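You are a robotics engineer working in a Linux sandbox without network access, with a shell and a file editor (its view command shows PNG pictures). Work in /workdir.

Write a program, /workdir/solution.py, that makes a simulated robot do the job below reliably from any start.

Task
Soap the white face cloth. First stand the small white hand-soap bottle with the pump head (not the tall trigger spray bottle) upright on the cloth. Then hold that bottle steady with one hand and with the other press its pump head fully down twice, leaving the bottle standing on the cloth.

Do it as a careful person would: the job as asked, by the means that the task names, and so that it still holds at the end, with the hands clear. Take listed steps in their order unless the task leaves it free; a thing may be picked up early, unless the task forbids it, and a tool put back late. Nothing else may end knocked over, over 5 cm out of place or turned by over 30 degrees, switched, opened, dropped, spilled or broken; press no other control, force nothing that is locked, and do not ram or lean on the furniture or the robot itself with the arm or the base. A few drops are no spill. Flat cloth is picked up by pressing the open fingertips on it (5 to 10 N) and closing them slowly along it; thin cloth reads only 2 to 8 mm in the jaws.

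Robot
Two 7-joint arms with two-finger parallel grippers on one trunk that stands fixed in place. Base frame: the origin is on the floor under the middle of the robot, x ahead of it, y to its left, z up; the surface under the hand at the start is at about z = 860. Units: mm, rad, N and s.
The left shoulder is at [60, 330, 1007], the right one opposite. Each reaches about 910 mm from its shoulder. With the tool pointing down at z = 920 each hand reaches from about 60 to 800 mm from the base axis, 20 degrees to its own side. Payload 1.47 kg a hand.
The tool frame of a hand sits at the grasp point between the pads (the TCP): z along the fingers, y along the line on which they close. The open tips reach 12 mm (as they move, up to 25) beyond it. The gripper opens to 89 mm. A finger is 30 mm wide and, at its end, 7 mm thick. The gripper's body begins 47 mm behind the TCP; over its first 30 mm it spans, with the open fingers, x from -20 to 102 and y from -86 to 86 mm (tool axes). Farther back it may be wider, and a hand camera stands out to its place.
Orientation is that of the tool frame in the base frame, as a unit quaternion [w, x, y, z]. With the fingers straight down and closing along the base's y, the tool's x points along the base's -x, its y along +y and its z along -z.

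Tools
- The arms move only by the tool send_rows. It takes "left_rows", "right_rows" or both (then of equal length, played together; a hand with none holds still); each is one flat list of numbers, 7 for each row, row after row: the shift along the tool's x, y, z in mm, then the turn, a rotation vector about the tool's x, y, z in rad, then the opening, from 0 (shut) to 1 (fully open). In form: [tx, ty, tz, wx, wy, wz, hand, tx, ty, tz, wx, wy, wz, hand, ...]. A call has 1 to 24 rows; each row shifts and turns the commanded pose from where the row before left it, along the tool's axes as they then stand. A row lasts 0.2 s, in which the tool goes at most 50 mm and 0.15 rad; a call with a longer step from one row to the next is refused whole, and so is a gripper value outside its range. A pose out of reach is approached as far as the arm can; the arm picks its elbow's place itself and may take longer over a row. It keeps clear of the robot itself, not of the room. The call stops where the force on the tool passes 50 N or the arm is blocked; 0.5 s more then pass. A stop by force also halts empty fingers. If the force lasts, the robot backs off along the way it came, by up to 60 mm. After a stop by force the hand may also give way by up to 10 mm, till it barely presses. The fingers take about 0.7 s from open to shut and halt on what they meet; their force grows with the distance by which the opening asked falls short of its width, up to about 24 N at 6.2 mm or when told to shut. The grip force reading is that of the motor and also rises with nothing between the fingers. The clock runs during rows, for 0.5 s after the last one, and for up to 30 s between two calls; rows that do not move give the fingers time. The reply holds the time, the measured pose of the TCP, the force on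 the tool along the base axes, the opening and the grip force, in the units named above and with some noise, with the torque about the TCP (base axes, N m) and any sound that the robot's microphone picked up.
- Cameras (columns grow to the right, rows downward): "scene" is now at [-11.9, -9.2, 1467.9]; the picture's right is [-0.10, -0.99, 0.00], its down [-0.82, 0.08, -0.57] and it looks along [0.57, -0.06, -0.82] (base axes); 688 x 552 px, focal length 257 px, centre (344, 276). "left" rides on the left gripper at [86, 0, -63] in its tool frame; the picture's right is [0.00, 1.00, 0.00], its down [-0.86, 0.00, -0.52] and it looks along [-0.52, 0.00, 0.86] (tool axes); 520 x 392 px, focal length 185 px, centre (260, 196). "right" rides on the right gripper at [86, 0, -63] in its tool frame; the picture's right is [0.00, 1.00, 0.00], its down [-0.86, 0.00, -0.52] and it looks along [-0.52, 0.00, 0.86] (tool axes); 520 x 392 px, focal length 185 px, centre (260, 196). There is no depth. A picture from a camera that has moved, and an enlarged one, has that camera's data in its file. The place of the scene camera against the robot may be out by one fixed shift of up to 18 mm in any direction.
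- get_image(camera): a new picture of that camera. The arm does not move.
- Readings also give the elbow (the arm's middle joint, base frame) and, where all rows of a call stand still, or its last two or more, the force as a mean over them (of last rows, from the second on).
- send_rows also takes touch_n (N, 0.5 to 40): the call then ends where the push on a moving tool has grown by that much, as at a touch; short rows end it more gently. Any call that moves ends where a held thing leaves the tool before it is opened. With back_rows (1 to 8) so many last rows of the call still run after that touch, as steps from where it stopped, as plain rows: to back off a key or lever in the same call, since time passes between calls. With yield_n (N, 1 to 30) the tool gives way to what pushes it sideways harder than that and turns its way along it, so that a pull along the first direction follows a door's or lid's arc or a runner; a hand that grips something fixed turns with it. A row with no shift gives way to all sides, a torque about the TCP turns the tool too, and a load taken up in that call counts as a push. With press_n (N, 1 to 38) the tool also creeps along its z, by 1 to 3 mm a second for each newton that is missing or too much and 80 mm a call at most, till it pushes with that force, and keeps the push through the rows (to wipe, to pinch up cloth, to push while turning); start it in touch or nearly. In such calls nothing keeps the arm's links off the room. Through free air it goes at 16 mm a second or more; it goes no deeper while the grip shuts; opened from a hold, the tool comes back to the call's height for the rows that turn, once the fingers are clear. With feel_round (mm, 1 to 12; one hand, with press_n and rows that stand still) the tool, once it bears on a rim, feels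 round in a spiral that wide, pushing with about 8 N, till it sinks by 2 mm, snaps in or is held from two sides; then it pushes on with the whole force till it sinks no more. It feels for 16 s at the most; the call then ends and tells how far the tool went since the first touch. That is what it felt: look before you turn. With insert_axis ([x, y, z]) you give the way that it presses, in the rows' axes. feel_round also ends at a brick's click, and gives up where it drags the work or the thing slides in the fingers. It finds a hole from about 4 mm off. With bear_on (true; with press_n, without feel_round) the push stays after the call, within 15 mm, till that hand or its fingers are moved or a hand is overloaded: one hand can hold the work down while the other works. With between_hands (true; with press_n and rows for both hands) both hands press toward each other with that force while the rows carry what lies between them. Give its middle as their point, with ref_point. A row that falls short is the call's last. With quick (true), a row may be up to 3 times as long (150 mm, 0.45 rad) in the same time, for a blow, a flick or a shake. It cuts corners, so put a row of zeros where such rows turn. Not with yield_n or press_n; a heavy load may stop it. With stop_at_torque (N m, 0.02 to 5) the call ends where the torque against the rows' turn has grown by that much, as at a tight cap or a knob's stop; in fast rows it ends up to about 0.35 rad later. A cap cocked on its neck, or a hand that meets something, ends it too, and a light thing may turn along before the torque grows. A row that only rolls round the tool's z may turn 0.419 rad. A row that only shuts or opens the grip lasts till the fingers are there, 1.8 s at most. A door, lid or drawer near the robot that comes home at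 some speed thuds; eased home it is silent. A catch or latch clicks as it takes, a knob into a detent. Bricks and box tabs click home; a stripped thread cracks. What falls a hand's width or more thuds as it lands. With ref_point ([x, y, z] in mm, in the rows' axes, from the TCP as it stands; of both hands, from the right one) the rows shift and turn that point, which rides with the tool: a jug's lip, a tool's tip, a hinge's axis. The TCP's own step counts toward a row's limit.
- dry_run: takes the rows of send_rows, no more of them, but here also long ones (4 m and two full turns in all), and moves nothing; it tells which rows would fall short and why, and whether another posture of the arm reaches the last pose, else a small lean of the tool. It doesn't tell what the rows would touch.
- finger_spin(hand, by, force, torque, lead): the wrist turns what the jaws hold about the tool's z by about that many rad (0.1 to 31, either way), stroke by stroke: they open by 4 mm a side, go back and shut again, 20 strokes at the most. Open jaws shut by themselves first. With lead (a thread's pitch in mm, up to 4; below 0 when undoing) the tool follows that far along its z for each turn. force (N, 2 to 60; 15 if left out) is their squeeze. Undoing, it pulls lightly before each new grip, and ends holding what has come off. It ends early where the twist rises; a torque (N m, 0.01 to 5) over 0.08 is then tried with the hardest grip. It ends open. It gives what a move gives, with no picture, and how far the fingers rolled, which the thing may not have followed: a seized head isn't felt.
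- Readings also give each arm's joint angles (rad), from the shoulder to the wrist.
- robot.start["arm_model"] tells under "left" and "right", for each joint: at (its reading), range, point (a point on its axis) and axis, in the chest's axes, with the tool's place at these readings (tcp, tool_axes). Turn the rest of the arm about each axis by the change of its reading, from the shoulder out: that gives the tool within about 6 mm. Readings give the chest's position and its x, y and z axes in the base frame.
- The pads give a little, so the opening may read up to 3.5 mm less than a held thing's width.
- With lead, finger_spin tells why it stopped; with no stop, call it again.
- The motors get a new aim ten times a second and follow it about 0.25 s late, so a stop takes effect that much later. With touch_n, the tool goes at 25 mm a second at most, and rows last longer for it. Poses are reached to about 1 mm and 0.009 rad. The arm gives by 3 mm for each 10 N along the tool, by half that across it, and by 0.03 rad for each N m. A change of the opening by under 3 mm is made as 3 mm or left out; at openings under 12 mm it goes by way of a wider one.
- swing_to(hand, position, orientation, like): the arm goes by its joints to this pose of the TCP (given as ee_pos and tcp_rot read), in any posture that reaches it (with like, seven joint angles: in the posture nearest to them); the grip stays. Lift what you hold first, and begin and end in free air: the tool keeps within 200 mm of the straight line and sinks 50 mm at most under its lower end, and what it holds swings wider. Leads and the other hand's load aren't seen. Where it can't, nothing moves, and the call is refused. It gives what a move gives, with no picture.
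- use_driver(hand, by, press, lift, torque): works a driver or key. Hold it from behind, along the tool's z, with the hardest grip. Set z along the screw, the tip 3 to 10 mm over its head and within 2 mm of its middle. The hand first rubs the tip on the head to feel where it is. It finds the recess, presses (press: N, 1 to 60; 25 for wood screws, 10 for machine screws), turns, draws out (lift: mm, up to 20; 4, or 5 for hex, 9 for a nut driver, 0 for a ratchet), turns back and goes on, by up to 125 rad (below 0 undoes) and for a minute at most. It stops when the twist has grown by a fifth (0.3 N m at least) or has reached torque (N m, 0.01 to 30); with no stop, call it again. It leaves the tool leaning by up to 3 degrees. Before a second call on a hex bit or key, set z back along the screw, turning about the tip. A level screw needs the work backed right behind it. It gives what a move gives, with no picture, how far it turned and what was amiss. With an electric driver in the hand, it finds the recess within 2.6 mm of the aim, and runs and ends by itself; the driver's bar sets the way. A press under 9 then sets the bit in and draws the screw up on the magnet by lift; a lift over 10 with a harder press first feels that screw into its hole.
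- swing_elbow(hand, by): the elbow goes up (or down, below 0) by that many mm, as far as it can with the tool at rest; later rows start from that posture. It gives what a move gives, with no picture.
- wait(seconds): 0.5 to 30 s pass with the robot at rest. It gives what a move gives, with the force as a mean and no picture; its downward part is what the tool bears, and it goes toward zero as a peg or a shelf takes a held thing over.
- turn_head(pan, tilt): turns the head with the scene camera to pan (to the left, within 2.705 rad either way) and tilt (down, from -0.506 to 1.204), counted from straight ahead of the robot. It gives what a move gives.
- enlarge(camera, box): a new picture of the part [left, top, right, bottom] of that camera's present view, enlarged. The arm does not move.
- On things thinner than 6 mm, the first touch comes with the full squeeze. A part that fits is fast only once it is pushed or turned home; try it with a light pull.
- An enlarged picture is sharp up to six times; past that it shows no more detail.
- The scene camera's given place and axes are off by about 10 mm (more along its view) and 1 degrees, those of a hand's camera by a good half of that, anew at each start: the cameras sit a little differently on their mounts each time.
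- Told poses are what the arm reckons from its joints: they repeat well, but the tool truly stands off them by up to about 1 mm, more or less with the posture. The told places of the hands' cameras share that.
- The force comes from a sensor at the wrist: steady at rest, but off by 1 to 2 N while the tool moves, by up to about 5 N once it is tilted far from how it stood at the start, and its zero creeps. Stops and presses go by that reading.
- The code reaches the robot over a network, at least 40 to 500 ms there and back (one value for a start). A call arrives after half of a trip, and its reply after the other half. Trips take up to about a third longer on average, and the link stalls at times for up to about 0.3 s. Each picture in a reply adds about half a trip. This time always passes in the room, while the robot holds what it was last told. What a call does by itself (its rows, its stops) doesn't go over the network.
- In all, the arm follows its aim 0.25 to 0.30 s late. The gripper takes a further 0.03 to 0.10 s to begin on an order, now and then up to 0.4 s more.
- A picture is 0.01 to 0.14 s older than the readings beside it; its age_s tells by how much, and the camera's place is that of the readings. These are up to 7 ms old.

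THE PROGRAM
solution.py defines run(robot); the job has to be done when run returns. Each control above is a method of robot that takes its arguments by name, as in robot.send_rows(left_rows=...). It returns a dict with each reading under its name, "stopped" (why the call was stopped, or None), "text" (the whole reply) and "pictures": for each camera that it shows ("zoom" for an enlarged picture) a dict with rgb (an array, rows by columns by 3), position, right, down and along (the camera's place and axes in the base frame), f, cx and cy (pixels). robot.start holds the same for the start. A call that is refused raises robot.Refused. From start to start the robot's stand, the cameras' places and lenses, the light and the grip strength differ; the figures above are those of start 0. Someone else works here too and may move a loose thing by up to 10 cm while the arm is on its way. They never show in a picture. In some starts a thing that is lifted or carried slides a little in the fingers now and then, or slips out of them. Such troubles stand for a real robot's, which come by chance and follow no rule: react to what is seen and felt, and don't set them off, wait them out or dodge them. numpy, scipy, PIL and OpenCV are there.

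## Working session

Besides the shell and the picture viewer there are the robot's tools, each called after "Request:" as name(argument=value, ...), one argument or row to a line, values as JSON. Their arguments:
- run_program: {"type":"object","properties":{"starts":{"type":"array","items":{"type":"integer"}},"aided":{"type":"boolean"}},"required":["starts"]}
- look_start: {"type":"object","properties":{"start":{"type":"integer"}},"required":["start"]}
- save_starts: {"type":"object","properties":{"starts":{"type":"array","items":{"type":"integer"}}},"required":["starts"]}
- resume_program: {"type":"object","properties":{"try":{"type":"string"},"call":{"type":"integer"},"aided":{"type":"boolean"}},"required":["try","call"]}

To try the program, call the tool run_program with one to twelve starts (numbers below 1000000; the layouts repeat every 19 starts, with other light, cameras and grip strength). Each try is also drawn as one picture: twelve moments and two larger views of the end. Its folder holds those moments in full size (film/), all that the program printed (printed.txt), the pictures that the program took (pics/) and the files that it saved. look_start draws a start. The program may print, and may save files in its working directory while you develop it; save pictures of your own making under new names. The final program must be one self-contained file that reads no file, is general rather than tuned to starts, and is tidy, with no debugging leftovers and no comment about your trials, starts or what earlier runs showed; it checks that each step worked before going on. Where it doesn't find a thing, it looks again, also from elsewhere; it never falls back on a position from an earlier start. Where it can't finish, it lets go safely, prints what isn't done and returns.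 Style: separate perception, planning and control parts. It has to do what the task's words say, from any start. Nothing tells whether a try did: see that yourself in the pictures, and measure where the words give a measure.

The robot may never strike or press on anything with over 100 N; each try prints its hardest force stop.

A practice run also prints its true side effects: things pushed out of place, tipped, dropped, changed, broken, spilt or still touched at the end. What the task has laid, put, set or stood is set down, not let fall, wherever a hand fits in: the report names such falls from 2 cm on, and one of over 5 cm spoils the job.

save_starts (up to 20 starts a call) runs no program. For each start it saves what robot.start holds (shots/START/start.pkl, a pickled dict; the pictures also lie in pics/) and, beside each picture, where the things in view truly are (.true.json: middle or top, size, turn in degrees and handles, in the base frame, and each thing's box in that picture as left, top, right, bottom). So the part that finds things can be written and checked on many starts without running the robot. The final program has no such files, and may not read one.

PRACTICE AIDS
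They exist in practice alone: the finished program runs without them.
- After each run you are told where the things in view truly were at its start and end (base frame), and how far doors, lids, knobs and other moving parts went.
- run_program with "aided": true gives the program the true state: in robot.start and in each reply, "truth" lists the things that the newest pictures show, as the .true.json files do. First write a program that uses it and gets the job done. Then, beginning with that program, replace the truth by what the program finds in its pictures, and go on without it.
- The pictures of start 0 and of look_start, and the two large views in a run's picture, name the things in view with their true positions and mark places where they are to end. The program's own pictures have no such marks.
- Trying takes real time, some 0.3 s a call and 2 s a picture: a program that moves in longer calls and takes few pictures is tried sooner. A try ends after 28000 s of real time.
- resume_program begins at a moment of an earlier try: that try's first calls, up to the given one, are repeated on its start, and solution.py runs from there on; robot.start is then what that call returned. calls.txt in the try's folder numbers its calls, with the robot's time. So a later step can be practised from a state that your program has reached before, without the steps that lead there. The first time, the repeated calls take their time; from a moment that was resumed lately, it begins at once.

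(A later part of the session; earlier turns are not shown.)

View /tmp/m.png

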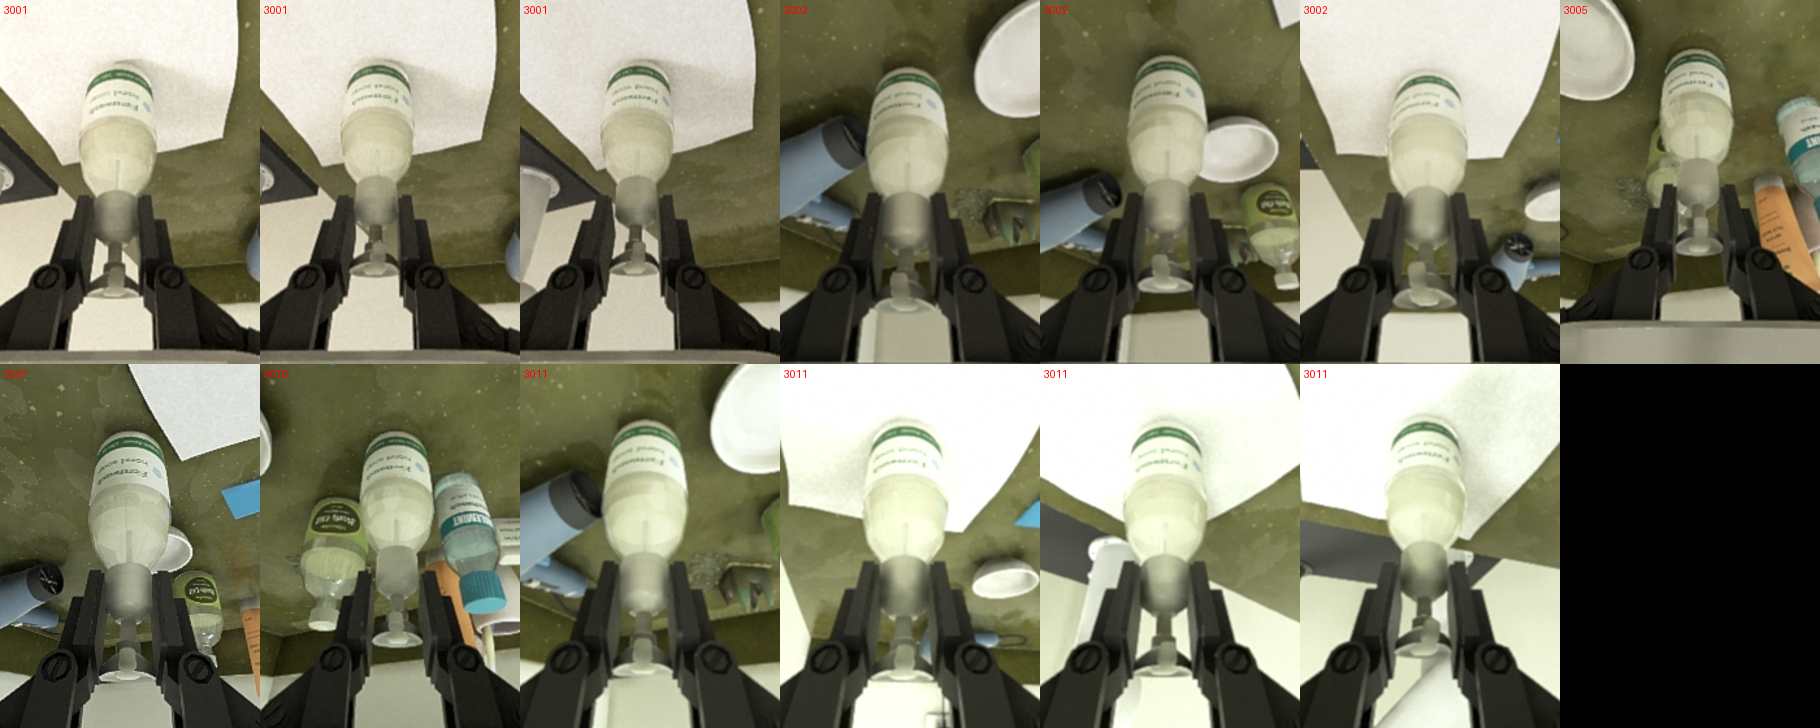

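View /workdir/runs/017_start3011/film.png

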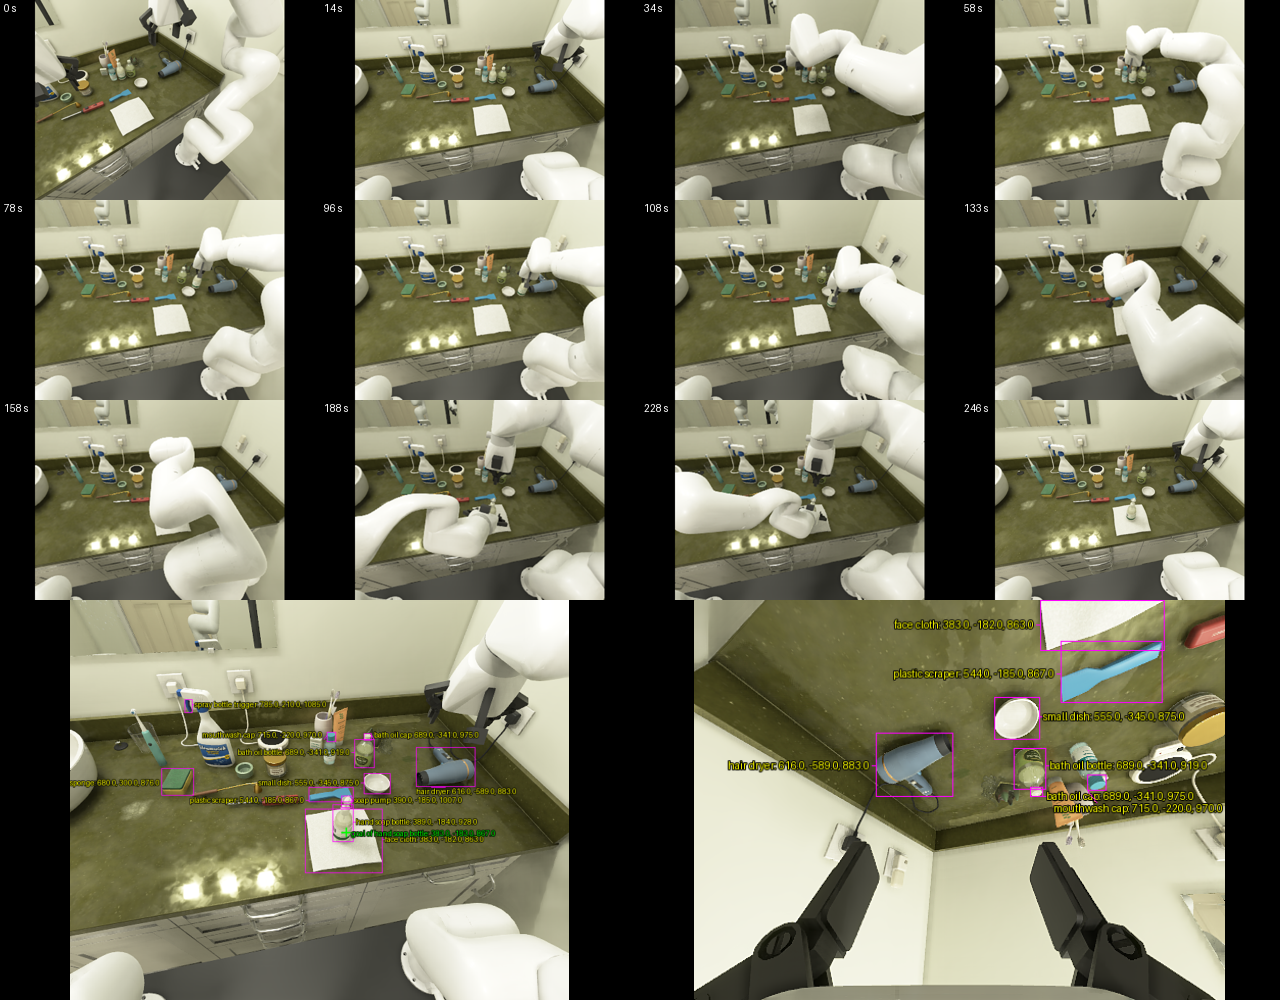

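```bash
cd /workdir; cmp solution.py runs/017_start3012/solution.py && echo "identical to the tried file"; grep -nE "open\(|pickle|dbg|truth|sleep|import " solution.py; grep -n "#" solution.py | cut -c1-110
```

```text
identical to the tried file
5:from typing import NamedTuple
7:import cv2
8:import numpy as np
9:from scipy import ndimage, sparse
10:from scipy.sparse import csgraph
11:from scipy.spatial.transform import Rotation
16:# The things. The bottle's heights count from its foot.
29:# The gripper, in its tool frame.
83:# ---------------------------------------------------------------------------- perception
86:FAINT_MATCH = 0.12  # enough where the bottle is expected: its pale body fades against the cloth
382:# ------------------------------------------------------------------------------ planning
581:# ------------------------------------------------------------------------------- control
704:# ------------------------------------------------------------------------------- the job
722:        self.hang = None  # the bottle's foot in the worker's tool frame, while it is carried
748:    # Looking
829:    # Bringing the bottle
926:    # Holding and pressing
973:    # Letting go
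```

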